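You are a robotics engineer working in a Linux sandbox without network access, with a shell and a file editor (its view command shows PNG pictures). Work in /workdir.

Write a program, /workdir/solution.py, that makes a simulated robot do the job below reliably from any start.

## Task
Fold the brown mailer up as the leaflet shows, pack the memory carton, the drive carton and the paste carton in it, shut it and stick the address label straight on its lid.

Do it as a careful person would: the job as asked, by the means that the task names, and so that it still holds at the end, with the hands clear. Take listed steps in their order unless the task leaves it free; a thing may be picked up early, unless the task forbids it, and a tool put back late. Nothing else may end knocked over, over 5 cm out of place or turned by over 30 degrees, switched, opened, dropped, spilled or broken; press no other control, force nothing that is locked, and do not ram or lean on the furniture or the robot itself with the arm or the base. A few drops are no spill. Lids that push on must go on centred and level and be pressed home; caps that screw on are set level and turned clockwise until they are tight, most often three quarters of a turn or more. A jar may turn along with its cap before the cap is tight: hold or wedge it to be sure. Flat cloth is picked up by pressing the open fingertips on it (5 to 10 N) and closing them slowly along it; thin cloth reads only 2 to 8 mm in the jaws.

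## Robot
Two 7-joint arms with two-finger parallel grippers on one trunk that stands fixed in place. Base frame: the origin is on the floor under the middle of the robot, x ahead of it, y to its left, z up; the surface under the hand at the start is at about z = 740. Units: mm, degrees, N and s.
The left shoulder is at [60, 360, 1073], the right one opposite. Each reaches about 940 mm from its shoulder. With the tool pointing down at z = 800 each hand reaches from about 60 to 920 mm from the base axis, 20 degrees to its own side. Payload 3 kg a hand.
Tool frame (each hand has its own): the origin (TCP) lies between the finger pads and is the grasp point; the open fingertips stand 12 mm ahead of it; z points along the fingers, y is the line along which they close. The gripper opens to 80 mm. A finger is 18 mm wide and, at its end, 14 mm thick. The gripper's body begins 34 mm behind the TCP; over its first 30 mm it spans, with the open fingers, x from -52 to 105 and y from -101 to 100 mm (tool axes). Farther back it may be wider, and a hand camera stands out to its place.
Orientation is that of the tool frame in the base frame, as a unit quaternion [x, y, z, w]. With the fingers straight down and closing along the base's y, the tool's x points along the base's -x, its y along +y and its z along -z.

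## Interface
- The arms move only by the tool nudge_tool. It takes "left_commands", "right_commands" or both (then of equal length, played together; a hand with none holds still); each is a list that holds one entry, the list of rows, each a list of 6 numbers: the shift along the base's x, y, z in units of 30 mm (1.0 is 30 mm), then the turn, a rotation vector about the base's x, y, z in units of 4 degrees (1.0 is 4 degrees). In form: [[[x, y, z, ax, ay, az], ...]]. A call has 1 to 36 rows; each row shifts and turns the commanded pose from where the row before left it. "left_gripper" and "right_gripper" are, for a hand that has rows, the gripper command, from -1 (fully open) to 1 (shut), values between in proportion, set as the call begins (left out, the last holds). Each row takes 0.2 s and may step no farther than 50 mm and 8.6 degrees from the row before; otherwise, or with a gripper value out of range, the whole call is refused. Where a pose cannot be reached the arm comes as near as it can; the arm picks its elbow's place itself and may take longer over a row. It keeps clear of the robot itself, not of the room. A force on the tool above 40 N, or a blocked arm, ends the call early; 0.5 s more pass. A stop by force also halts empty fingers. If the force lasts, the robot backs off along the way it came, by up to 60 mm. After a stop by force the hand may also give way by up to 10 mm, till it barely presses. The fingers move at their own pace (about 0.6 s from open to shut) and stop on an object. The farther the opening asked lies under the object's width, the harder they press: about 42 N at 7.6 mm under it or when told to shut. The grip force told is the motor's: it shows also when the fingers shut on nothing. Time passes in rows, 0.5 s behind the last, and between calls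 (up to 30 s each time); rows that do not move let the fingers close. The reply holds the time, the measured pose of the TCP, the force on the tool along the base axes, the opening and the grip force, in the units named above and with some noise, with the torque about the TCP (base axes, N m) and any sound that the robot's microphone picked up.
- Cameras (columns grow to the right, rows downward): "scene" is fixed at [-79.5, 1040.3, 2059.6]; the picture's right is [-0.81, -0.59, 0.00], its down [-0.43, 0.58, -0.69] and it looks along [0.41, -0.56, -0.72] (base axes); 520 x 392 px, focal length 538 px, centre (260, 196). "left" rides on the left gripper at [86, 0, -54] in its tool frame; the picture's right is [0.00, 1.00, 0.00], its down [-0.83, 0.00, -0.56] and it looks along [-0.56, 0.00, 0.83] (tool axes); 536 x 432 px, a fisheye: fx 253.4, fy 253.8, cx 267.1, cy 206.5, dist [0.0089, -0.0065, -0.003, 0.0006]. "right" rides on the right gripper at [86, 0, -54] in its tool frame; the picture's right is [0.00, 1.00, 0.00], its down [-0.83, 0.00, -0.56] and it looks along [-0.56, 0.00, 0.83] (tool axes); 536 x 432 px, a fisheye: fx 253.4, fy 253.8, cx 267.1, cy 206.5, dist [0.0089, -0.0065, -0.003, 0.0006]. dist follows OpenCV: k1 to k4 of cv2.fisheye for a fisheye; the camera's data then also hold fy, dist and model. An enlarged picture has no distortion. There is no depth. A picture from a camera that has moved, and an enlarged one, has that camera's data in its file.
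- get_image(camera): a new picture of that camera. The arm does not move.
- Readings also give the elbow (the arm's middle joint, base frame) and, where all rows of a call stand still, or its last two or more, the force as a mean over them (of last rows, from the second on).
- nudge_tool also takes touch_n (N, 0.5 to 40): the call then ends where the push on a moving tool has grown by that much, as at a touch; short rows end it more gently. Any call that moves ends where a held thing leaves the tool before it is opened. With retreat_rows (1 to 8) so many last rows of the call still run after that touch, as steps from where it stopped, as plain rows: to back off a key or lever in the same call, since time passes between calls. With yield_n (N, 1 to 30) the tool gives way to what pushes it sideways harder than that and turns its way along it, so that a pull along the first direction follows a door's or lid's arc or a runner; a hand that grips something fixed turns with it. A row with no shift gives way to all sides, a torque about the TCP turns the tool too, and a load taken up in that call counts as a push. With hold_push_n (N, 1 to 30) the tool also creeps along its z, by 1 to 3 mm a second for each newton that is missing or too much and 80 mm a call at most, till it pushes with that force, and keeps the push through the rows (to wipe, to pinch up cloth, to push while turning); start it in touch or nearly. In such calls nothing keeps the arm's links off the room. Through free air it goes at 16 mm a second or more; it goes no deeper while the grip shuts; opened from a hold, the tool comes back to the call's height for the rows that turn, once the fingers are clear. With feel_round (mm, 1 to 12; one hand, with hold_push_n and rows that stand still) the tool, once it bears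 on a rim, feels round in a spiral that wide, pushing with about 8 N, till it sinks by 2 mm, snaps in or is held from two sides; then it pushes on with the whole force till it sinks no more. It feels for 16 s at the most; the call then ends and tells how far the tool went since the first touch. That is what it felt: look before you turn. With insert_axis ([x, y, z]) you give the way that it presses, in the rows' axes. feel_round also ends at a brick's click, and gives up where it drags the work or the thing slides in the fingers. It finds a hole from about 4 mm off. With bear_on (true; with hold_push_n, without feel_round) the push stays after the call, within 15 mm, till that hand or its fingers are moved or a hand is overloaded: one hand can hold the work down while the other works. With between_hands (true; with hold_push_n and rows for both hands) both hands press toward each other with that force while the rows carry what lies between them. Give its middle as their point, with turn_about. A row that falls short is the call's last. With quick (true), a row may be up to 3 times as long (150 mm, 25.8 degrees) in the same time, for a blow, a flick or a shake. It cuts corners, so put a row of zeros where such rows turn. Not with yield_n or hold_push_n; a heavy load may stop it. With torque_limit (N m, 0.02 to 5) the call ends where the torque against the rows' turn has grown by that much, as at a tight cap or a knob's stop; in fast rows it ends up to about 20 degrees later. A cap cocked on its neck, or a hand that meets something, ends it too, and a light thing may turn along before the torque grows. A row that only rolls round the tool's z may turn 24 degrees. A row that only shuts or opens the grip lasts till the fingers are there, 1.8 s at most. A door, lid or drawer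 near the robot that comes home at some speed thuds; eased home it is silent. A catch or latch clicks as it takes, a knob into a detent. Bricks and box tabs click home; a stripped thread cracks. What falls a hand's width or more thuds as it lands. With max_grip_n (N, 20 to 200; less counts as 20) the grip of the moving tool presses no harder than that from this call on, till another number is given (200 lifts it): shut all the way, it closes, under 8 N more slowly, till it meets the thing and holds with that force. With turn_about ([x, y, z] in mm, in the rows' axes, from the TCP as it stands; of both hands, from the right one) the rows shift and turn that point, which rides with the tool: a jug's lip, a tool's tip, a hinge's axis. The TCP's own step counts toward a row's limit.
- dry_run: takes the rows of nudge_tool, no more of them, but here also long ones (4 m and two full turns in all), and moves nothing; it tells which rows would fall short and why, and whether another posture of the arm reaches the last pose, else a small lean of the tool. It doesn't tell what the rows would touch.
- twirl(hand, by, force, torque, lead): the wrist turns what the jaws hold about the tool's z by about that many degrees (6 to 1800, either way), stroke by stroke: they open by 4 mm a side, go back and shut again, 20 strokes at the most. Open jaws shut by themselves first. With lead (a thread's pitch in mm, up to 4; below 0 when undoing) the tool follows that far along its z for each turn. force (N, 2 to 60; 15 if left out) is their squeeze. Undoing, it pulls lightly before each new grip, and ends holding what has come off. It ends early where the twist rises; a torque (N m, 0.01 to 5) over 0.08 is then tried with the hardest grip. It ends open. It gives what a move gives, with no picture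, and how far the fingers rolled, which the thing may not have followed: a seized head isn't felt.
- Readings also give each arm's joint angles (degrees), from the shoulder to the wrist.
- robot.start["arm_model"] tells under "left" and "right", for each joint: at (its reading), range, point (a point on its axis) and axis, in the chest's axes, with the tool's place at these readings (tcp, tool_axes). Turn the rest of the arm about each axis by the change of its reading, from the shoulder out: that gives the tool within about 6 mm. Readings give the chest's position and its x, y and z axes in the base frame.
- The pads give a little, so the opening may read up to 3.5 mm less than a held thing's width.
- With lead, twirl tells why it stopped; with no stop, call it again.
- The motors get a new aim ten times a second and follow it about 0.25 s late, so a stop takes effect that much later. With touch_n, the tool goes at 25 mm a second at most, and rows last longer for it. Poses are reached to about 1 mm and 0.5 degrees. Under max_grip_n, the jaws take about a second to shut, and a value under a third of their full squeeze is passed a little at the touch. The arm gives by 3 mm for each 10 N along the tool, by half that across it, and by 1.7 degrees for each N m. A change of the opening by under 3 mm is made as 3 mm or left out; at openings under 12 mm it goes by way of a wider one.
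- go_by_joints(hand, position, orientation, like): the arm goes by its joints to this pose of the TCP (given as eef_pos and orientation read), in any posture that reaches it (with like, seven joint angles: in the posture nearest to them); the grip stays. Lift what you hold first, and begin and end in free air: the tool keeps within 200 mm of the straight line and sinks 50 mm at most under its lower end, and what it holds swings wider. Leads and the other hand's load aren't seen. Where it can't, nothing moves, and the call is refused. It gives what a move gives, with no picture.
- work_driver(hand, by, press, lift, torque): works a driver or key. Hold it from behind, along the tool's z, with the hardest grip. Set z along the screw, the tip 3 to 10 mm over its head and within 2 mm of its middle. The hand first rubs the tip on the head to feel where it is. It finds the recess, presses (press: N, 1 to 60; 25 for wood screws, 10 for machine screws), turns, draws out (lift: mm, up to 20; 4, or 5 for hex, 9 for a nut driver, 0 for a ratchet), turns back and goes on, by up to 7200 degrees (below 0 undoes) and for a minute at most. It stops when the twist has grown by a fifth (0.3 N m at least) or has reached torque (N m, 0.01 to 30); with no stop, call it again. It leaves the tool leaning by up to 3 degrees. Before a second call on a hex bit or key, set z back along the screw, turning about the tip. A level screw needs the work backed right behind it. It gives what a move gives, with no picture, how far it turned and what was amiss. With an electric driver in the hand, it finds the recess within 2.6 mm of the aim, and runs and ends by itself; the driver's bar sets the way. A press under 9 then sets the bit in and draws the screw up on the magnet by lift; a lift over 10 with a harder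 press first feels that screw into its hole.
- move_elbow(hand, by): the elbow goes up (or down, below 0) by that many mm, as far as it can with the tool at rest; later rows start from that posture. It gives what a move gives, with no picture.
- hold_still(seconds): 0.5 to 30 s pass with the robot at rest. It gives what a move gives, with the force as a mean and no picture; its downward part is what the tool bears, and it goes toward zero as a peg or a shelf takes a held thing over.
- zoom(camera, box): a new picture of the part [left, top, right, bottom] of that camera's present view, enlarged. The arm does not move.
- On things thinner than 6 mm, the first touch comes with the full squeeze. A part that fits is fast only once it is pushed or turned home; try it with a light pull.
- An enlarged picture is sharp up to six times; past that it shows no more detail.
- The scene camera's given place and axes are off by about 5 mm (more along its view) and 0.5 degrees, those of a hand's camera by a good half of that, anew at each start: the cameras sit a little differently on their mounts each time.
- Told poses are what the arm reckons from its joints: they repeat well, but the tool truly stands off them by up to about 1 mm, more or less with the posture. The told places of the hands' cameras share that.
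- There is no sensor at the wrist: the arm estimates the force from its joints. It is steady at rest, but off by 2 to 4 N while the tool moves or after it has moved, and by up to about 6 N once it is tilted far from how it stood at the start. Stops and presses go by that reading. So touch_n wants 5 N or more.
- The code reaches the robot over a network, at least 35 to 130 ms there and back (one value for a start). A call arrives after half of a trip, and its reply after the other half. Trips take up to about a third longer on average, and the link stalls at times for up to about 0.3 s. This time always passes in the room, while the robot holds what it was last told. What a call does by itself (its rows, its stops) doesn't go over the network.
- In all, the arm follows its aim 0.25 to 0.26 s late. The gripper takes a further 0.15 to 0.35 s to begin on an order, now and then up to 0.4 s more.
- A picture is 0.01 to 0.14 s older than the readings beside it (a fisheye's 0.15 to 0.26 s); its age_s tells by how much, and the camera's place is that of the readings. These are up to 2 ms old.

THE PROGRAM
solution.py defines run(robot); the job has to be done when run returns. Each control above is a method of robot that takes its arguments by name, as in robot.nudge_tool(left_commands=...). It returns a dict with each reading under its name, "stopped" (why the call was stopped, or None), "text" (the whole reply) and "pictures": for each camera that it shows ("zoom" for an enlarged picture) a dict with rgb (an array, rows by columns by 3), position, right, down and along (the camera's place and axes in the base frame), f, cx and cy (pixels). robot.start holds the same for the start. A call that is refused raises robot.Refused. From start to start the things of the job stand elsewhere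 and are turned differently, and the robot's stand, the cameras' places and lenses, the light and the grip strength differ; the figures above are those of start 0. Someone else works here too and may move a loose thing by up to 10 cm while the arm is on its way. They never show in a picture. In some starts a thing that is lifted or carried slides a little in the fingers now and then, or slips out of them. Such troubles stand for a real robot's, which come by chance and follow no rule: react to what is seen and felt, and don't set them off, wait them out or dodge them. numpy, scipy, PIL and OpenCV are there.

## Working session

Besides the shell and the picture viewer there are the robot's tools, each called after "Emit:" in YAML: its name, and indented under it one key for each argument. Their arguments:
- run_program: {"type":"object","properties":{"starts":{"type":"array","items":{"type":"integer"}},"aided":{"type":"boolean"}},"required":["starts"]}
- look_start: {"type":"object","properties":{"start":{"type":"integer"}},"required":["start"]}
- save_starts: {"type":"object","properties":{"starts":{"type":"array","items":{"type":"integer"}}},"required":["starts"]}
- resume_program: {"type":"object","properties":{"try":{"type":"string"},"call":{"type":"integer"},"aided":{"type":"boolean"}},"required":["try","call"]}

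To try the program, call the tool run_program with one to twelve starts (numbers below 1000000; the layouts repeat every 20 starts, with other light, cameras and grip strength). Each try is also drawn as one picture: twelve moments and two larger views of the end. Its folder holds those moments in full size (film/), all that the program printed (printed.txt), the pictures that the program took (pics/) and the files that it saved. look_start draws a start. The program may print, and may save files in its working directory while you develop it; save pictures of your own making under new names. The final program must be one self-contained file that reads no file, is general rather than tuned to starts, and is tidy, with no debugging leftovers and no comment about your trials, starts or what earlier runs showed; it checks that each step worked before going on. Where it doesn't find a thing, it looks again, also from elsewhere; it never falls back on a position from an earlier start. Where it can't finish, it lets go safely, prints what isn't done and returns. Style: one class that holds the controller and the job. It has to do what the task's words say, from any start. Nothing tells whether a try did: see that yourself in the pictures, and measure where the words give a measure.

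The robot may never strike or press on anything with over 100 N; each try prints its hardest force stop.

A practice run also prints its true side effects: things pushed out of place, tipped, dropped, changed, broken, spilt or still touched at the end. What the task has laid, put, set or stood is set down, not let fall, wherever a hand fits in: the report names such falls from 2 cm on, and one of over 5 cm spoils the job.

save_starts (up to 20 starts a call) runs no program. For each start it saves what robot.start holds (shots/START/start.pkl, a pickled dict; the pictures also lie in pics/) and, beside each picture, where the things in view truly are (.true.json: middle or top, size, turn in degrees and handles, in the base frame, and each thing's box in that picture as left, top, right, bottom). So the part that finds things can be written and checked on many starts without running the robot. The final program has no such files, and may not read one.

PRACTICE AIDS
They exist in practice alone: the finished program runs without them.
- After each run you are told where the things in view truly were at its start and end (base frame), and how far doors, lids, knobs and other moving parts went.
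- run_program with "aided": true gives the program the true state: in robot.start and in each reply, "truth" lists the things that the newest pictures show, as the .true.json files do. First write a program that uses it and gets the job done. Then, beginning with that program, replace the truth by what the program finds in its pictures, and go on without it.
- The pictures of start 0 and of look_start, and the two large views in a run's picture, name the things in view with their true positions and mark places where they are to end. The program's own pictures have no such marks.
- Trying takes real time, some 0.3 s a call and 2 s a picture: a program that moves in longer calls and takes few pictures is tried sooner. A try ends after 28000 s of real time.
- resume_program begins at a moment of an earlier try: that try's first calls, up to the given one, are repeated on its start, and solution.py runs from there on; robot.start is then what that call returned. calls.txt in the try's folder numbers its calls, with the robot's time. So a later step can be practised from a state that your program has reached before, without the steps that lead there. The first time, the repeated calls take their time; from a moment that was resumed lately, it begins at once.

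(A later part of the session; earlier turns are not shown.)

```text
truly, parts that move: brown mailer left outer wall turns from 90 (shut) to 0 (open) degrees: -0 at the start, -1.1 to 90.4 on the way, 89.6 at the end; brown mailer left wall top turns from 90 (shut) to 0 (open) degrees: 0 at the start, -0.6 to 99 on the way, 89.1 at the end; brown mailer left back ear turns from 90 (shut) to 0 (open) degrees: 0 at the start, -0.1 to 150.3 on the way, 89.5 at the end; brown mailer left front ear turns from 90 (shut) to 0 (open) degrees: -0 at the start, -13.8 to 153.1 on the way, 89.5 at the end; brown mailer left inner wall turns from 90 (shut) to 0 (open) degrees: 0 at the start, 0 to 110.3 on the way, 90.3 at the end; brown mailer right inner wall turns from 90 (shut) to 0 (open) degrees: 0 at the start, 0 to 137.8 on the way, 92.4 at the end; brown mailer right front ear turns from 90 (shut) to 0 (open) degrees: -0 at the start, -36.1 to 155.3 on the way, 89.5 at the end; brown mailer right wall top turns from 90 (shut) to 0 (open) degrees: 0 at the start, 0 to 90.1 on the way, 87 at the end
The mailer is folded, packed, shut and labelled.

start 442: the program ran to its end; ended at 884 s after 566 calls; force stops 1, the hardest at 40 N; side effects: none; picture: runs/102_start442/film.png
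truly, at the start (base frame, mm): brown mailer middle [508.0, 29.0, 741.0], turned -102.0 degrees; memory carton middle [393.0, -290.0, 748.0], turned 100.0 degrees; brown mailer inside top [512.0, 29.0, 743.0], turned -102.0 degrees; drive carton middle [588.0, -252.0, 748.0], turned -115.0 degrees; paste carton middle [729.0, -265.0, 748.0], turned 0.0 degrees; address label middle [668.0, 284.0, 815.0], turned -120.0 degrees; brown mailer left wall top middle [543.0, 196.0, 741.0], turned to 0.0 degrees (shut 90.0, open 0.0); brown mailer left outer wall middle [535.0, 159.0, 741.0], turned to -0.0 degrees (shut 90.0, open 0.0); brown mailer left inner wall middle [550.0, 232.0, 741.0], turned to 0.0 degrees (shut 90.0, open 0.0); brown mailer left back ear middle [620.0, 129.0, 741.0], turned to 0.0 degrees (shut 90.0, open 0.0); brown mailer left front ear middle [445.0, 165.0, 741.0], turned to -0.0 degrees (shut 90.0, open 0.0); label feeder middle [703.0, 263.0, 777.0], turned -120.0 degrees; brown mailer right inner wall middle [467.0, -173.0, 741.0], turned to 0.0 degrees (shut 90.0, open 0.0); brown mailer left lid wing middle [707.0, 103.0, 741.0], turned to 0.0 degrees (shut 90.0, open 0.0); brown mailer back wall middle [597.0, 11.0, 741.0], turned to -0.0 degrees (shut 90.0, open 0.0); brown mailer front wall middle [420.0, 48.0, 741.0], turned to 0.0 degrees (shut 90.0, open 0.0)
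truly, at the end (base frame, mm): address label middle [497.0, -6.0, 809.0], turned -84.0 degrees; brown mailer left wall top middle [488.0, 107.0, 810.0], turned to 88.1 degrees (shut 90.0, open 0.0); brown mailer right wall top middle [504.0, -82.0, 810.0], turned to 85.4 degrees (shut 90.0, open 0.0); brown mailer left outer wall middle [488.0, 111.0, 776.0], turned to 89.6 degrees (shut 90.0, open 0.0); brown mailer right outer wall middle [505.0, -86.0, 776.0], turned to 89.6 degrees (shut 90.0, open 0.0); brown mailer left inner wall middle [488.0, 103.0, 776.0], turned to 91.3 degrees (shut 90.0, open 0.0); brown mailer right inner wall middle [504.0, -79.0, 777.0], turned to 94.0 degrees (shut 90.0, open 0.0); brown mailer lid middle [497.0, 12.0, 807.0], turned to 91.5 degrees (shut 90.0, open 0.0); label feeder middle [703.0, 263.0, 777.0], turned -120.0 degrees; brown mailer front wall middle [440.0, 8.0, 775.0], turned to 89.3 degrees (shut 90.0, open 0.0); blue memory module middle [622.0, 455.0, 753.0], turned -90.0 degrees; red wireless card middle [679.0, 462.0, 753.0], turned -90.0 degrees; blue memory module middle [622.0, 549.0, 753.0], turned -90.0 degrees; purple usb board middle [736.0, 444.0, 755.0], turned -90.0 degrees; card rest middle [682.0, 502.0, 745.0], turned -90.0 degrees; black storage card middle [679.0, 552.0, 753.0], turned -90.0 degrees
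truly, parts that move: brown mailer left wall top turns from 90 (shut) to 0 (open) degrees: 0 at the start, -0.5 to 98.8 on the way, 88.1 at the end; brown mailer left outer wall turns from 90 (shut) to 0 (open) degrees: -0 at the start, -1.5 to 90.4 on the way, 89.6 at the end; brown mailer left inner wall turns from 90 (shut) to 0 (open) degrees: 0 at the start, 0 to 110.8 on the way, 91.3 at the end; brown mailer left back ear turns from 90 (shut) to 0 (open) degrees: 0 at the start, -0.1 to 149.2 on the way, 89.5 at the end; brown mailer left front ear turns from 90 (shut) to 0 (open) degrees: -0 at the start, -18.2 to 154.5 on the way, 89.5 at the end; brown mailer right inner wall turns from 90 (shut) to 0 (open) degrees: 0 at the start, 0 to 138.8 on the way, 94 at the end; brown mailer left lid wing turns from 90 (shut) to 0 (open) degrees: 0 at the start, -1 to 158 on the way, 89.1 at the end; brown mailer back wall turns from 90 (shut) to 0 (open) degrees: -0 at the start, -0 to 91.1 on the way, 90.9 at the end
The mailer is folded, packed, shut and labelled.

start 444: the program ran to its end; ended at 877 s after 566 calls; force stops 1, the hardest at 40 N; side effects: none; picture: runs/102_start444/film.png
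truly, at the start (base frame, mm): brown mailer middle [518.0, 129.0, 741.0], turned -94.0 degrees; memory carton middle [495.0, -195.0, 748.0], turned 144.0 degrees; brown mailer inside top [522.0, 129.0, 743.0], turned -94.0 degrees; drive carton middle [592.0, -245.0, 748.0], turned -99.0 degrees; paste carton middle [736.0, -165.0, 748.0], turned -42.0 degrees; address label middle [687.0, 331.0, 815.0], turned -97.0 degrees; brown mailer left outer wall middle [528.0, 261.0, 741.0], turned to -0.0 degrees (shut 90.0, open 0.0); brown mailer left wall top middle [530.0, 298.0, 741.0], turned to 0.0 degrees (shut 90.0, open 0.0); brown mailer left front ear middle [438.0, 255.0, 741.0], turned to -0.0 degrees (shut 90.0, open 0.0); brown mailer right inner wall middle [502.0, -77.0, 741.0], turned to 0.0 degrees (shut 90.0, open 0.0); brown mailer left inner wall middle [533.0, 335.0, 741.0], turned to 0.0 degrees (shut 90.0, open 0.0); brown mailer left back ear middle [616.0, 242.0, 741.0], turned to 0.0 degrees (shut 90.0, open 0.0); brown mailer right wall top middle [505.0, -40.0, 741.0], turned to 0.0 degrees (shut 90.0, open 0.0); brown mailer front wall middle [428.0, 136.0, 741.0], turned to 0.0 degrees (shut 90.0, open 0.0); brown mailer back wall middle [608.0, 122.0, 741.0], turned to -0.0 degrees (shut 90.0, open 0.0); brown mailer right outer wall middle [508.0, -3.0, 741.0], turned to -0.0 degrees (shut 90.0, open 0.0)
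truly, at the end (base frame, mm): address label middle [495.0, -13.0, 809.0], turned -85.0 degrees; brown mailer left wall top middle [486.0, 104.0, 809.0], turned to 93.3 degrees (shut 90.0, open 0.0); brown mailer right wall top middle [503.0, -86.0, 810.0], turned to 85.6 degrees (shut 90.0, open 0.0); brown mailer left outer wall middle [485.0, 107.0, 776.0], turned to 89.6 degrees (shut 90.0, open 0.0); brown mailer left inner wall middle [486.0, 100.0, 776.0], turned to 86.1 degrees (shut 90.0, open 0.0); brown mailer right outer wall middle [503.0, -89.0, 776.0], turned to 89.6 degrees (shut 90.0, open 0.0); brown mailer right lid wing middle [503.0, -78.0, 782.0], turned to 89.1 degrees (shut 90.0, open 0.0); brown mailer right inner wall middle [502.0, -82.0, 777.0], turned to 93.8 degrees (shut 90.0, open 0.0); brown mailer lid middle [495.0, 9.0, 807.0], turned to 91.5 degrees (shut 90.0, open 0.0); brown mailer front wall middle [437.0, 4.0, 775.0], turned to 89.4 degrees (shut 90.0, open 0.0); label feeder middle [727.0, 326.0, 777.0], turned -97.0 degrees; blue memory module middle [672.0, 505.0, 753.0], turned -90.0 degrees
truly, parts that move: brown mailer left outer wall turns from 90 (shut) to 0 (open) degrees: -0 at the start, -2.1 to 90.4 on the way, 89.6 at the end; brown mailer left wall top turns from 90 (shut) to 0 (open) degrees: 0 at the start, -0.5 to 94.7 on the way, 93.3 at the end; brown mailer left front ear turns from 90 (shut) to 0 (open) degrees: -0 at the start, -36.1 to 154.9 on the way, 89.5 at the end; brown mailer right inner wall turns from 90 (shut) to 0 (open) degrees: 0 at the start, 0 to 137.1 on the way, 93.8 at the end; brown mailer left inner wall turns from 90 (shut) to 0 (open) degrees: 0 at the start, 0 to 132.5 on the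 way, 86.1 at the end; brown mailer left back ear turns from 90 (shut) to 0 (open) degrees: 0 at the start, -0.1 to 150.2 on the way, 89.5 at the end; brown mailer right wall top turns from 90 (shut) to 0 (open) degrees: 0 at the start, -0.1 to 88.8 on the way, 85.6 at the end; brown mailer front wall turns from 90 (shut) to 0 (open) degrees: 0 at the start, 0 to 150.9 on the way, 89.4 at the end
The mailer is folded, packed, shut and labelled.

start 447: the program ran to its end; ended at 939 s after 578 calls; force stops 0; side effects: none; picture: runs/102_start447/film.png
truly, at the start (base frame, mm): brown mailer middle [535.0, 128.0, 741.0], turned -87.0 degrees; memory carton middle [494.0, -183.0, 748.0], turned -119.0 degrees; brown mailer inside top [539.0, 128.0, 743.0], turned -87.0 degrees; drive carton middle [813.0, -50.0, 748.0], turned -76.0 degrees; paste carton middle [672.0, -113.0, 748.0], turned -36.0 degrees; address label middle [766.0, 372.0, 815.0], turned -107.0 degrees; brown mailer left back ear middle [618.0, 252.0, 741.0], turned to 0.0 degrees (shut 90.0, open 0.0); brown mailer left wall top middle [526.0, 297.0, 741.0], turned to 0.0 degrees (shut 90.0, open 0.0); brown mailer left inner wall middle [524.0, 334.0, 741.0], turned to 0.0 degrees (shut 90.0, open 0.0); brown mailer left outer wall middle [528.0, 260.0, 741.0], turned to -0.0 degrees (shut 90.0, open 0.0); brown mailer left lid wing middle [708.0, 248.0, 741.0], turned to 0.0 degrees (shut 90.0, open 0.0); label feeder middle [804.0, 360.0, 777.0], turned -107.0 degrees; brown mailer right inner wall middle [545.0, -79.0, 741.0], turned to 0.0 degrees (shut 90.0, open 0.0); brown mailer right wall top middle [543.0, -42.0, 741.0], turned to 0.0 degrees (shut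 90.0, open 0.0); brown mailer back wall middle [625.0, 132.0, 741.0], turned to -0.0 degrees (shut 90.0, open 0.0); brown mailer left front ear middle [440.0, 243.0, 741.0], turned to -0.0 degrees (shut 90.0, open 0.0)
truly, at the end (base frame, mm): address label middle [495.0, -7.0, 809.0], turned -85.0 degrees; brown mailer left wall top middle [486.0, 107.0, 809.0], turned to 94.0 degrees (shut 90.0, open 0.0); brown mailer right wall top middle [503.0, -82.0, 810.0], turned to 85.6 degrees (shut 90.0, open 0.0); brown mailer left outer wall middle [486.0, 111.0, 776.0], turned to 89.6 degrees (shut 90.0, open 0.0); brown mailer right outer wall middle [503.0, -85.0, 776.0], turned to 89.6 degrees (shut 90.0, open 0.0); brown mailer left lid wing middle [488.0, 100.0, 782.0], turned to 89.1 degrees (shut 90.0, open 0.0); brown mailer left inner wall middle [486.0, 104.0, 776.0], turned to 85.4 degrees (shut 90.0, open 0.0); brown mailer right inner wall middle [503.0, -78.0, 777.0], turned to 93.7 degrees (shut 90.0, open 0.0); brown mailer lid middle [495.0, 13.0, 807.0], turned to 91.5 degrees (shut 90.0, open 0.0); brown mailer front wall middle [438.0, 8.0, 775.0], turned to 89.4 degrees (shut 90.0, open 0.0); label feeder middle [804.0, 360.0, 777.0], turned -107.0 degrees; blue memory module middle [722.0, 555.0, 753.0], turned -90.0 degrees
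truly, parts that move: brown mailer left back ear turns from 90 (shut) to 0 (open) degrees: 0 at the start, 0 to 148.9 on the way, 89.5 at the end; brown mailer left wall top turns from 90 (shut) to 0 (open) degrees: 0 at the start, -0.5 to 98.5 on the way, 94 at the end; brown mailer left inner wall turns from 90 (shut) to 0 (open) degrees: 0 at the start, 0 to 109.8 on the way, 85.4 at the end; brown mailer left outer wall turns from 90 (shut) to 0 (open) degrees: -0 at the start, -1 to 90.6 on the way, 89.6 at the end; brown mailer left lid wing turns from 90 (shut) to 0 (open) degrees: 0 at the start, -0.4 to 158.1 on the way, 89.1 at the end; brown mailer right inner wall turns from 90 (shut) to 0 (open) degrees: 0 at the start, 0 to 135.1 on the way, 93.7 at the end; brown mailer right wall top turns from 90 (shut) to 0 (open) degrees: 0 at the start, 0 to 88.8 on the way, 85.6 at the end; brown mailer back wall turns from 90 (shut) to 0 (open) degrees: -0 at the start, -0 to 91.1 on the way, 90.9 at the end
The mailer is folded, packed, shut and labelled.

start 450: the program ran to its end; ended at 884 s after 561 calls; force stops 0; side effects: none; picture: runs/102_start450/film.png
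truly, at the start (base frame, mm): brown mailer middle [411.0, 52.0, 741.0], turned -72.0 degrees; memory carton middle [357.0, -206.0, 748.0], turned -11.0 degrees; brown mailer inside top [415.0, 54.0, 743.0], turned -72.0 degrees; drive carton middle [680.0, -171.0, 748.0], turned 90.0 degrees; paste carton middle [574.0, -221.0, 748.0], turned 108.0 degrees; address label middle [618.0, 322.0, 815.0], turned -56.0 degrees; brown mailer right inner wall middle [476.0, -144.0, 741.0], turned to 0.0 degrees (shut 90.0, open 0.0); brown mailer right wall top middle [464.0, -109.0, 741.0], turned to 0.0 degrees (shut 90.0, open 0.0); brown mailer right outer wall middle [453.0, -74.0, 741.0], turned to -0.0 degrees (shut 90.0, open 0.0); label feeder middle [652.0, 344.0, 777.0], turned -56.0 degrees; brown mailer right front ear middle [364.0, -90.0, 741.0], turned to -0.0 degrees (shut 90.0, open 0.0); brown mailer right back ear middle [534.0, -34.0, 741.0], turned to 0.0 degrees (shut 90.0, open 0.0); brown mailer left lid wing middle [547.0, 215.0, 741.0], turned to 0.0 degrees (shut 90.0, open 0.0); brown mailer tuck flap middle [663.0, 135.0, 741.0], turned to -0.0 degrees (shut 90.0, open 0.0); brown mailer lid middle [582.0, 108.0, 741.0], turned to -0.0 degrees (shut 90.0, open 0.0); brown mailer right lid wing middle [617.0, 2.0, 741.0], turned to 0.0 degrees (shut 90.0, open 0.0)
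truly, at the end (base frame, mm): address label middle [491.0, -19.0, 809.0], turned -85.0 degrees; brown mailer left wall top middle [482.0, 96.0, 809.0], turned to 93.7 degrees (shut 90.0, open 0.0); brown mailer right wall top middle [499.0, -94.0, 810.0], turned to 89.3 degrees (shut 90.0, open 0.0); brown mailer left outer wall middle [481.0, 99.0, 776.0], turned to 89.6 degrees (shut 90.0, open 0.0); brown mailer left inner wall middle [482.0, 92.0, 776.0], turned to 85.7 degrees (shut 90.0, open 0.0); brown mailer right outer wall middle [499.0, -97.0, 776.0], turned to 89.6 degrees (shut 90.0, open 0.0); brown mailer right inner wall middle [498.0, -90.0, 776.0], turned to 90.1 degrees (shut 90.0, open 0.0); brown mailer lid middle [491.0, 1.0, 807.0], turned to 91.5 degrees (shut 90.0, open 0.0); label feeder middle [651.0, 344.0, 777.0], turned -56.0 degrees; brown mailer front wall middle [434.0, -4.0, 775.0], turned to 89.4 degrees (shut 90.0, open 0.0); blue memory module middle [572.0, 505.0, 753.0], turned -90.0 degrees; card rest middle [632.0, 552.0, 745.0], turned -90.0 degrees; blue memory module middle [572.0, 599.0, 753.0], turned -90.0 degrees
truly, parts that move: brown mailer right inner wall turns from 90 (shut) to 0 (open) degrees: 0 at the start, 0 to 104.8 on the way, 90.1 at the end; brown mailer right wall top turns from 90 (shut) to 0 (open) degrees: 0 at the start, -0.1 to 99.5 on the way, 89.3 at the end; brown mailer right outer wall turns from 90 (shut) to 0 (open) degrees: -0 at the start, -0 to 90.4 on the way, 89.6 at the end; brown mailer right front ear turns from 90 (shut) to 0 (open) degrees: -0 at the start, -36.9 to 155.1 on the way, 89.5 at the end; brown mailer right back ear turns from 90 (shut) to 0 (open) degrees: 0 at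 the start, -0.1 to 149.1 on the way, 89.5 at the end; brown mailer left lid wing turns from 90 (shut) to 0 (open) degrees: 0 at the start, -0.5 to 158.4 on the way, 89.1 at the end; brown mailer tuck flap turns from 90 (shut) to 0 (open) degrees: -0 at the start, -0.5 to 127.7 on the way, 88.1 at the end; brown mailer lid turns from 90 (shut) to 0 (open) degrees: -0 at the start, -2.6 to 91.5 on the way, 91.5 at the end
The mailer is folded, packed, shut and labelled.

start 451: the program ran to its end; ended at 878 s after 558 calls; force stops 0; side effects: none; picture: runs/102_start451/film.png
truly, at the start (base frame, mm): brown mailer middle [428.0, 93.0, 741.0], turned -80.0 degrees; memory carton middle [384.0, -212.0, 748.0], turned 17.0 degrees; brown mailer inside top [431.0, 93.0, 743.0], turned -80.0 degrees; drive carton middle [577.0, -257.0, 748.0], turned 14.0 degrees; paste carton middle [723.0, -181.0, 748.0], turned 47.0 degrees; address label middle [685.0, 341.0, 815.0], turned -119.0 degrees; brown mailer right inner wall middle [465.0, -110.0, 741.0], turned to 0.0 degrees (shut 90.0, open 0.0); brown mailer left lid wing middle [584.0, 236.0, 741.0], turned to 0.0 degrees (shut 90.0, open 0.0); brown mailer right wall top middle [458.0, -74.0, 741.0], turned to 0.0 degrees (shut 90.0, open 0.0); brown mailer left back ear middle [493.0, 227.0, 741.0], turned to 0.0 degrees (shut 90.0, open 0.0); label feeder middle [720.0, 321.0, 777.0], turned -119.0 degrees; brown mailer right outer wall middle [452.0, -38.0, 741.0], turned to -0.0 degrees (shut 90.0, open 0.0); brown mailer right back ear middle [537.0, -9.0, 741.0], turned to 0.0 degrees (shut 90.0, open 0.0); brown mailer left wall top middle [397.0, 260.0, 741.0], turned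 to 0.0 degrees (shut 90.0, open 0.0); brown mailer left inner wall middle [390.0, 296.0, 741.0], turned to 0.0 degrees (shut 90.0, open 0.0); brown mailer left outer wall middle [403.0, 223.0, 741.0], turned to -0.0 degrees (shut 90.0, open 0.0)
truly, at the end (base frame, mm): address label middle [490.0, -9.0, 809.0], turned -86.0 degrees; brown mailer left wall top middle [480.0, 106.0, 809.0], turned to 93.9 degrees (shut 90.0, open 0.0); brown mailer right wall top middle [497.0, -83.0, 810.0], turned to 86.5 degrees (shut 90.0, open 0.0); brown mailer left outer wall middle [480.0, 110.0, 776.0], turned to 89.6 degrees (shut 90.0, open 0.0); brown mailer left lid wing middle [483.0, 99.0, 782.0], turned to 89.1 degrees (shut 90.0, open 0.0); brown mailer left inner wall middle [481.0, 103.0, 776.0], turned to 85.5 degrees (shut 90.0, open 0.0); brown mailer right outer wall middle [498.0, -86.0, 776.0], turned to 89.6 degrees (shut 90.0, open 0.0); brown mailer right inner wall middle [497.0, -79.0, 776.0], turned to 92.9 degrees (shut 90.0, open 0.0); brown mailer lid middle [489.0, 12.0, 807.0], turned to 91.5 degrees (shut 90.0, open 0.0); brown mailer front wall middle [432.0, 7.0, 775.0], turned to 89.4 degrees (shut 90.0, open 0.0); label feeder middle [720.0, 321.0, 777.0], turned -119.0 degrees; blue memory module middle [622.0, 505.0, 753.0], turned -90.0 degrees; red wireless card middle [679.0, 512.0, 753.0], turned -90.0 degrees; purple usb board middle [736.0, 494.0, 755.0], turned -90.0 degrees; card rest middle [682.0, 552.0, 745.0], turned -90.0 degrees; blue memory module middle [622.0, 599.0, 753.0], turned -90.0 degrees
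truly, parts that move: brown mailer right inner wall turns from 90 (shut) to 0 (open) degrees: 0 at the start, 0 to 138.3 on the way, 92.9 at the end; brown mailer left lid wing turns from 90 (shut) to 0 (open) degrees: 0 at the start, -0.8 to 157.9 on the way, 89.1 at the end; brown mailer right wall top turns from 90 (shut) to 0 (open) degrees: 0 at the start, 0 to 89.4 on the way, 86.5 at the end; brown mailer left back ear turns from 90 (shut) to 0 (open) degrees: 0 at the start, 0 to 149.5 on the way, 89.5 at the end; brown mailer right outer wall turns from 90 (shut) to 0 (open) degrees: -0 at the start, -0 to 90.5 on the way, 89.6 at the end; brown mailer right back ear turns from 90 (shut) to 0 (open) degrees: 0 at the start, 0 to 149.2 on the way, 89.5 at the end; brown mailer left wall top turns from 90 (shut) to 0 (open) degrees: 0 at the start, -0.4 to 97.2 on the way, 93.9 at the end; brown mailer left inner wall turns from 90 (shut) to 0 (open) degrees: 0 at the start, 0 to 110.6 on the way, 85.5 at the end
The mailer is folded, packed, shut and labelled.

start 452: the program ran to its end; ended at 915 s after 571 calls; force stops 0; side effects: none; picture: runs/102_start452/film.png
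truly, at the start (base frame, mm): brown mailer middle [427.0, 105.0, 741.0], turned -89.0 degrees; memory carton middle [746.0, -101.0, 748.0], turned 152.0 degrees; brown mailer inside top [431.0, 105.0, 743.0], turned -89.0 degrees; drive carton middle [558.0, -110.0, 748.0], turned 0.0 degrees; paste carton middle [341.0, -124.0, 748.0], turned -93.0 degrees; address label middle [651.0, 345.0, 815.0], turned -95.0 degrees; brown mailer right inner wall middle [432.0, -101.0, 741.0], turned to 0.0 degrees (shut 90.0, open 0.0); brown mailer right back ear middle [519.0, -13.0, 741.0], turned to 0.0 degrees (shut 90.0, open 0.0); brown mailer right lid wing middle [609.0, -2.0, 741.0], turned to 0.0 degrees (shut 90.0, open 0.0); brown mailer right wall top middle [431.0, -65.0, 741.0], turned to 0.0 degrees (shut 90.0, open 0.0); brown mailer right outer wall middle [430.0, -27.0, 741.0], turned to -0.0 degrees (shut 90.0, open 0.0); brown mailer left back ear middle [512.0, 227.0, 741.0], turned to 0.0 degrees (shut 90.0, open 0.0); brown mailer left wall top middle [422.0, 275.0, 741.0], turned to 0.0 degrees (shut 90.0, open 0.0); brown mailer left lid wing middle [603.0, 222.0, 741.0], turned to 0.0 degrees (shut 90.0, open 0.0); brown mailer left outer wall middle [423.0, 238.0, 741.0], turned to -0.0 degrees (shut 90.0, open 0.0); brown mailer left inner wall middle [421.0, 312.0, 741.0], turned to 0.0 degrees (shut 90.0, open 0.0)
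truly, at the end (base frame, mm): brown mailer middle [492.0, 11.0, 741.0], turned -84.0 degrees; address label middle [495.0, -10.0, 809.0], turned -84.0 degrees; brown mailer left wall top middle [482.0, 106.0, 809.0], turned to 93.4 degrees (shut 90.0, open 0.0); brown mailer right wall top middle [502.0, -84.0, 810.0], turned to 87.3 degrees (shut 90.0, open 0.0); brown mailer left outer wall middle [482.0, 109.0, 776.0], turned to 89.6 degrees (shut 90.0, open 0.0); brown mailer right outer wall middle [503.0, -87.0, 776.0], turned to 89.6 degrees (shut 90.0, open 0.0); brown mailer left inner wall middle [482.0, 102.0, 776.0], turned to 85.9 degrees (shut 90.0, open 0.0); brown mailer right inner wall middle [502.0, -80.0, 776.0], turned to 92.1 degrees (shut 90.0, open 0.0); brown mailer lid middle [493.0, 11.0, 807.0], turned to 91.5 degrees (shut 90.0, open 0.0); brown mailer front wall middle [436.0, 5.0, 775.0], turned to 89.4 degrees (shut 90.0, open 0.0); label feeder middle [692.0, 342.0, 777.0], turned -95.0 degrees; blue memory module middle [622.0, 555.0, 753.0], turned -90.0 degrees; red wireless card middle [679.0, 562.0, 753.0], turned -90.0 degrees
truly, parts that move: brown mailer right inner wall turns from 90 (shut) to 0 (open) degrees: 0 at the start, 0 to 109.3 on the way, 92.1 at the end; brown mailer right back ear turns from 90 (shut) to 0 (open) degrees: 0 at the start, -0.1 to 148.2 on the way, 89.5 at the end; brown mailer right lid wing turns from 90 (shut) to 0 (open) degrees: 0 at the start, -30.2 to 160.3 on the way, 89.4 at the end; brown mailer right wall top turns from 90 (shut) to 0 (open) degrees: 0 at the start, -0.1 to 99.2 on the way, 87.3 at the end; brown mailer right outer wall turns from 90 (shut) to 0 (open) degrees: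 -0 at the start, -0 to 90.4 on the way, 89.6 at the end; brown mailer left back ear turns from 90 (shut) to 0 (open) degrees: 0 at the start, 0 to 150.1 on the way, 89.5 at the end; brown mailer left wall top turns from 90 (shut) to 0 (open) degrees: 0 at the start, -0.5 to 94.9 on the way, 93.4 at the end; brown mailer left lid wing turns from 90 (shut) to 0 (open) degrees: 0 at the start, -1.3 to 160 on the way, 89.1 at the end
The mailer is folded, packed, shut and labelled.

start 455: the program ran to its end; ended at 909 s after 587 calls; force stops 0; side effects: none; picture: runs/102_start455/film.png
truly, at the start (base frame, mm): brown mailer middle [480.0, 71.0, 741.0], turned -92.0 degrees; memory carton middle [440.0, -234.0, 748.0], turned -49.0 degrees; brown mailer inside top [484.0, 71.0, 743.0], turned -92.0 degrees; drive carton middle [635.0, -231.0, 748.0], turned -8.0 degrees; paste carton middle [648.0, -135.0, 748.0], turned -16.0 degrees; address label middle [633.0, 307.0, 815.0], turned -69.0 degrees; brown mailer left wall top middle [485.0, 241.0, 741.0], turned to 0.0 degrees (shut 90.0, open 0.0); brown mailer left outer wall middle [484.0, 203.0, 741.0], turned to -0.0 degrees (shut 90.0, open 0.0); brown mailer left inner wall middle [486.0, 277.0, 741.0], turned to 0.0 degrees (shut 90.0, open 0.0); brown mailer left back ear middle [573.0, 188.0, 741.0], turned to 0.0 degrees (shut 90.0, open 0.0); brown mailer left front ear middle [395.0, 193.0, 741.0], turned to -0.0 degrees (shut 90.0, open 0.0); label feeder middle [671.0, 321.0, 777.0], turned -69.0 degrees; brown mailer left lid wing middle [663.0, 178.0, 741.0], turned to 0.0 degrees (shut 90.0, open 0.0); brown mailer back wall middle [571.0, 68.0, 741.0], turned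 to -0.0 degrees (shut 90.0, open 0.0); brown mailer front wall middle [390.0, 73.0, 741.0], turned to 0.0 degrees (shut 90.0, open 0.0); brown mailer right inner wall middle [474.0, -136.0, 741.0], turned to 0.0 degrees (shut 90.0, open 0.0)
truly, at the end (base frame, mm): address label middle [497.0, -19.0, 809.0], turned -84.0 degrees; brown mailer left wall top middle [485.0, 93.0, 810.0], turned to 87.3 degrees (shut 90.0, open 0.0); brown mailer right wall top middle [508.0, -96.0, 810.0], turned to 85.5 degrees (shut 90.0, open 0.0); brown mailer left outer wall middle [484.0, 96.0, 776.0], turned to 89.6 degrees (shut 90.0, open 0.0); brown mailer right outer wall middle [508.0, -99.0, 776.0], turned to 89.6 degrees (shut 90.0, open 0.0); brown mailer left inner wall middle [485.0, 89.0, 776.0], turned to 92.1 degrees (shut 90.0, open 0.0); brown mailer right inner wall middle [507.0, -92.0, 777.0], turned to 93.9 degrees (shut 90.0, open 0.0); brown mailer lid middle [497.0, -1.0, 807.0], turned to 91.5 degrees (shut 90.0, open 0.0); label feeder middle [671.0, 321.0, 777.0], turned -69.0 degrees; brown mailer front wall middle [440.0, -8.0, 775.0], turned to 89.4 degrees (shut 90.0, open 0.0); blue memory module middle [622.0, 505.0, 753.0], turned -90.0 degrees; red wireless card middle [679.0, 512.0, 753.0], turned -90.0 degrees; purple usb board middle [736.0, 494.0, 755.0], turned -90.0 degrees; card rest middle [682.0, 552.0, 745.0], turned -90.0 degrees
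truly, parts that move: brown mailer left wall top turns from 90 (shut) to 0 (open) degrees: 0 at the start, -0.5 to 89.2 on the way, 87.3 at the end; brown mailer left outer wall turns from 90 (shut) to 0 (open) degrees: -0 at the start, -1.5 to 90.4 on the way, 89.6 at the end; brown mailer left inner wall turns from 90 (shut) to 0 (open) degrees: 0 at the start, 0 to 131.1 on the way, 92.1 at the end; brown mailer left back ear turns from 90 (shut) to 0 (open) degrees: 0 at the start, -0.1 to 150.1 on the way, 89.5 at the end; brown mailer left front ear turns from 90 (shut) to 0 (open) degrees: -0 at the start, -20.2 to 153.6 on the way, 89.5 at the end; brown mailer left lid wing turns from 90 (shut) to 0 (open) degrees: 0 at the start, -1.2 to 157.5 on the way, 89.1 at the end; brown mailer back wall turns from 90 (shut) to 0 (open) degrees: -0 at the start, -0 to 91.1 on the way, 90.9 at the end; brown mailer front wall turns from 90 (shut) to 0 (open) degrees: 0 at the start, 0 to 154.2 on the way, 89.4 at the end
The mailer is folded, packed, shut and labelled.

start 458: the program ran to its end; ended at 918 s after 536 calls; force stops 0; side effects: none; picture: runs/102_start458/film.png
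truly, at the start (base frame, mm): brown mailer middle [388.0, 241.0, 741.0], turned -88.0 degrees; memory carton middle [350.0, -108.0, 748.0], turned 171.0 degrees; brown mailer inside top [392.0, 242.0, 743.0], turned -88.0 degrees; drive carton middle [519.0, -49.0, 748.0], turned -63.0 degrees; paste carton middle [612.0, -5.0, 748.0], turned -55.0 degrees; address label middle [630.0, 455.0, 815.0], turned -110.0 degrees; brown mailer left back ear middle [473.0, 364.0, 741.0], turned to 0.0 degrees (shut 90.0, open 0.0); brown mailer left lid wing middle [563.0, 360.0, 741.0], turned to 0.0 degrees (shut 90.0, open 0.0); label feeder middle [668.0, 441.0, 777.0], turned -110.0 degrees; brown mailer right inner wall middle [395.0, 35.0, 741.0], turned to 0.0 degrees (shut 90.0, open 0.0); brown mailer left wall top middle [382.0, 411.0, 741.0], turned to 0.0 degrees (shut 90.0, open 0.0); brown mailer left inner wall middle [381.0, 448.0, 741.0], turned to 0.0 degrees (shut 90.0, open 0.0); brown mailer left outer wall middle [383.0, 374.0, 741.0], turned to -0.0 degrees (shut 90.0, open 0.0); brown mailer right wall top middle [393.0, 72.0, 741.0], turned to 0.0 degrees (shut 90.0, open 0.0); brown mailer right outer wall middle [392.0, 109.0, 741.0], turned to -0.0 degrees (shut 90.0, open 0.0); brown mailer back wall middle [478.0, 244.0, 741.0], turned to -0.0 degrees (shut 90.0, open 0.0)
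truly, at the end (base frame, mm): brown mailer middle [397.0, 141.0, 741.0], turned -101.0 degrees; memory carton middle [429.0, -150.0, 748.0], turned 180.0 degrees; brown mailer inside top [401.0, 140.0, 743.0], turned -101.0 degrees; drive carton middle [321.0, -179.0, 748.0], turned 180.0 degrees; paste carton middle [280.0, -79.0, 748.0], turned -90.0 degrees; address label middle [630.0, 455.0, 815.0], turned -110.0 degrees; brown mailer left lid wing middle [477.0, 239.0, 864.0], turned to -0.1 degrees (shut 90.0, open 0.0); brown mailer tuck flap middle [456.0, 129.0, 950.0], turned to -0.0 degrees (shut 90.0, open 0.0); brown mailer left wall top middle [416.0, 234.0, 810.0], turned to 87.8 degrees (shut 90.0, open 0.0); brown mailer lid middle [455.0, 129.0, 864.0], turned to 1.2 degrees (shut 90.0, open 0.0); label feeder middle [668.0, 441.0, 777.0], turned -110.0 degrees; brown mailer left outer wall middle [416.0, 237.0, 776.0], turned to 89.6 degrees (shut 90.0, open 0.0); brown mailer left inner wall middle [415.0, 230.0, 776.0], turned to 91.6 degrees (shut 90.0, open 0.0); brown mailer left front ear middle [384.0, 240.0, 775.0], turned to 89.5 degrees (shut 90.0, open 0.0); brown mailer back wall middle [453.0, 129.0, 776.0], turned to 88.2 degrees (shut 90.0, open 0.0); blue memory module middle [572.0, 605.0, 753.0], turned -90.0 degrees
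truly, parts that move: brown mailer left back ear turns from 90 (shut) to 0 (open) degrees: 0 at the start, -0.1 to 150.4 on the way, 89.5 at the end; brown mailer left lid wing turns from 90 (shut) to 0 (open) degrees: 0 at the start, -1.7 to 0.3 on the way, -0.1 at the end; brown mailer right inner wall turns from 90 (shut) to 0 (open) degrees: 0 at the start, -0.1 to 100.5 on the way, 53.8 at the end; brown mailer left wall top turns from 90 (shut) to 0 (open) degrees: 0 at the start, -0.6 to 91.2 on the way, 87.8 at the end; brown mailer left inner wall turns from 90 (shut) to 0 (open) degrees: 0 at the start, 0 to 111.7 on the way, 91.6 at the end; brown mailer left outer wall turns from 90 (shut) to 0 (open) degrees: -0 at the start, -0.3 to 90.7 on the way, 89.6 at the end; brown mailer right wall top turns from 90 (shut) to 0 (open) degrees: 0 at the start, -0.1 to 16.2 on the way, 4.7 at the end; brown mailer right outer wall turns from 90 (shut) to 0 (open) degrees: -0 at the start, -0 to 89 on the way, 47.9 at the end
Trying again to fold the left back ear: stopped in row 1 (left hand): the arm was blocked (arm near the robot's body); the commanded pose is now the measured one
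Trying again to fold the left wall: the left wall has not latched
Trying again to fold the left wall: the left wall has not latched
Trying again to fold the right wall: the right arm falls short
Trying again to fold the right wall: the right arm falls short
Trying again to fold the right wall: the right arm falls short
Trying again to fold the right wall: the right arm falls short
Gave up: fold the right wall: the right arm falls short. Not done: fold the right wall; pack the memory carton; pack the drive carton; pack the paste carton; slide the box within reach of both arms; fold the left wing; fold the right wing; shut the lid; stick the label on; check the label.

start 459: the program ran to its end; ended at 875 s after 556 calls; force stops 2, the hardest at 40 N; side effects: none; picture: runs/102_start459/film.png
truly, at the start (base frame, mm): brown mailer middle [566.0, 58.0, 741.0], turned -104.0 degrees; memory carton middle [468.0, -249.0, 748.0], turned 46.0 degrees; brown mailer inside top [570.0, 57.0, 743.0], turned -104.0 degrees; drive carton middle [658.0, -222.0, 748.0], turned -10.0 degrees; paste carton middle [816.0, -218.0, 748.0], turned 65.0 degrees; address label middle [757.0, 285.0, 815.0], turned -72.0 degrees; brown mailer left front ear middle [508.0, 196.0, 741.0], turned to -0.0 degrees (shut 90.0, open 0.0); brown mailer left outer wall middle [598.0, 186.0, 741.0], turned to -0.0 degrees (shut 90.0, open 0.0); brown mailer front wall middle [479.0, 79.0, 741.0], turned to 0.0 degrees (shut 90.0, open 0.0); brown mailer left wall top middle [607.0, 223.0, 741.0], turned to 0.0 degrees (shut 90.0, open 0.0); brown mailer left inner wall middle [615.0, 258.0, 741.0], turned to 0.0 degrees (shut 90.0, open 0.0); brown mailer left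 back ear middle [681.0, 153.0, 741.0], turned to 0.0 degrees (shut 90.0, open 0.0); brown mailer back wall middle [654.0, 36.0, 741.0], turned to -0.0 degrees (shut 90.0, open 0.0); brown mailer right front ear middle [451.0, -38.0, 741.0], turned to -0.0 degrees (shut 90.0, open 0.0); brown mailer right inner wall middle [517.0, -143.0, 741.0], turned to 0.0 degrees (shut 90.0, open 0.0); brown mailer right outer wall middle [535.0, -71.0, 741.0], turned to -0.0 degrees (shut 90.0, open 0.0)
truly, at the end (base frame, mm): address label middle [498.0, -10.0, 809.0], turned -84.0 degrees; brown mailer left wall top middle [487.0, 103.0, 810.0], turned to 86.8 degrees (shut 90.0, open 0.0); brown mailer right wall top middle [508.0, -86.0, 810.0], turned to 85.5 degrees (shut 90.0, open 0.0); brown mailer left outer wall middle [487.0, 107.0, 776.0], turned to 89.6 degrees (shut 90.0, open 0.0); brown mailer right outer wall middle [509.0, -89.0, 776.0], turned to 89.6 degrees (shut 90.0, open 0.0); brown mailer left inner wall middle [488.0, 99.0, 776.0], turned to 92.5 degrees (shut 90.0, open 0.0); brown mailer right inner wall middle [508.0, -82.0, 777.0], turned to 93.8 degrees (shut 90.0, open 0.0); brown mailer lid middle [498.0, 9.0, 807.0], turned to 91.5 degrees (shut 90.0, open 0.0); brown mailer front wall middle [441.0, 2.0, 775.0], turned to 89.4 degrees (shut 90.0, open 0.0); blue memory module middle [672.0, 455.0, 753.0], turned -90.0 degrees; label feeder middle [795.0, 297.0, 777.0], turned -72.0 degrees; blue memory module middle [672.0, 549.0, 753.0], turned -90.0 degrees; card rest middle [732.0, 502.0, 745.0], turned -90.0 degrees; purple usb board middle [786.0, 444.0, 755.0], turned -90.0 degrees
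truly, parts that move: brown mailer left front ear turns from 90 (shut) to 0 (open) degrees: -0 at the start, -22.3 to 154.1 on the way, 89.5 at the end; brown mailer left outer wall turns from 90 (shut) to 0 (open) degrees: -0 at the start, -1.2 to 90.4 on the way, 89.6 at the end; brown mailer front wall turns from 90 (shut) to 0 (open) degrees: 0 at the start, 0 to 155.3 on the way, 89.4 at the end; brown mailer left wall top turns from 90 (shut) to 0 (open) degrees: 0 at the start, -0.5 to 89 on the way, 86.8 at the end; brown mailer left inner wall turns from 90 (shut) to 0 (open) degrees: 0 at the start, 0 to 134.7 on the way, 92.5 at the end; brown mailer left back ear turns from 90 (shut) to 0 (open) degrees: 0 at the start, 0 to 148.2 on the way, 89.5 at the end; brown mailer back wall turns from 90 (shut) to 0 (open) degrees: -0 at the start, -0 to 91.1 on the way, 90.9 at the end; brown mailer right front ear turns from 90 (shut) to 0 (open) degrees: -0 at the start, -51.7 to 154.4 on the way, 89.5 at the end
The mailer is folded, packed, shut and labelled.
```

```bash
cd /workdir; cat /tmp/chk.py; python /tmp/chk.py 102; ls runs | grep -E 'start(18|38|58|78|98|118|138|158|178|198|218|238|318)$'
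```

```text
import sys,glob,json,re
import numpy as np
from PIL import Image, ImageDraw
tiles=[]
for d in sorted(sum((glob.glob('/workdir/runs/'+a+'*') for a in sys.argv[1:]),[])):
    P=[(f,json.load(open(f))) for f in sorted(glob.glob(d+'/pics/*_*.json')) if not f.endswith('true.json') and 'scene' not in f]
    def z(j): return (j.get('position') or j['camera']['position'])[2]
    top=[f for f,j in P if int(f.split('/')[-1][:3])>400 and 1075<z(j)<1100 and j['along'][1]<-0.4 and abs(j['along'][2]+0.83)<0.03 and 'left' in f]
    row=[]
    for f,box in ((top[-1] if top else P[-1][0],(170,0,430,260)),(P[-1][0],(188,150,348,310))):
        row.append(Image.open(f[:-5]+'.png').convert('RGB').crop(box).resize((200,200),Image.LANCZOS))
    t=Image.fromarray(np.vstack([np.array(r) for r in row])); ImageDraw.Draw(t).text((3,3),d[-3:],fill=(255,255,0)); tiles.append(np.array(t))
while len(tiles)%5 and len(tiles)>5: tiles.append(tiles[0]*0)
Image.fromarray(np.vstack([np.hstack(tiles[i:i+5]) for i in range(0,len(tiles),5)])).save('/tmp/o.png')
073_start118
075_start138
076_start158
082_start178
096_start218
097_start318
```

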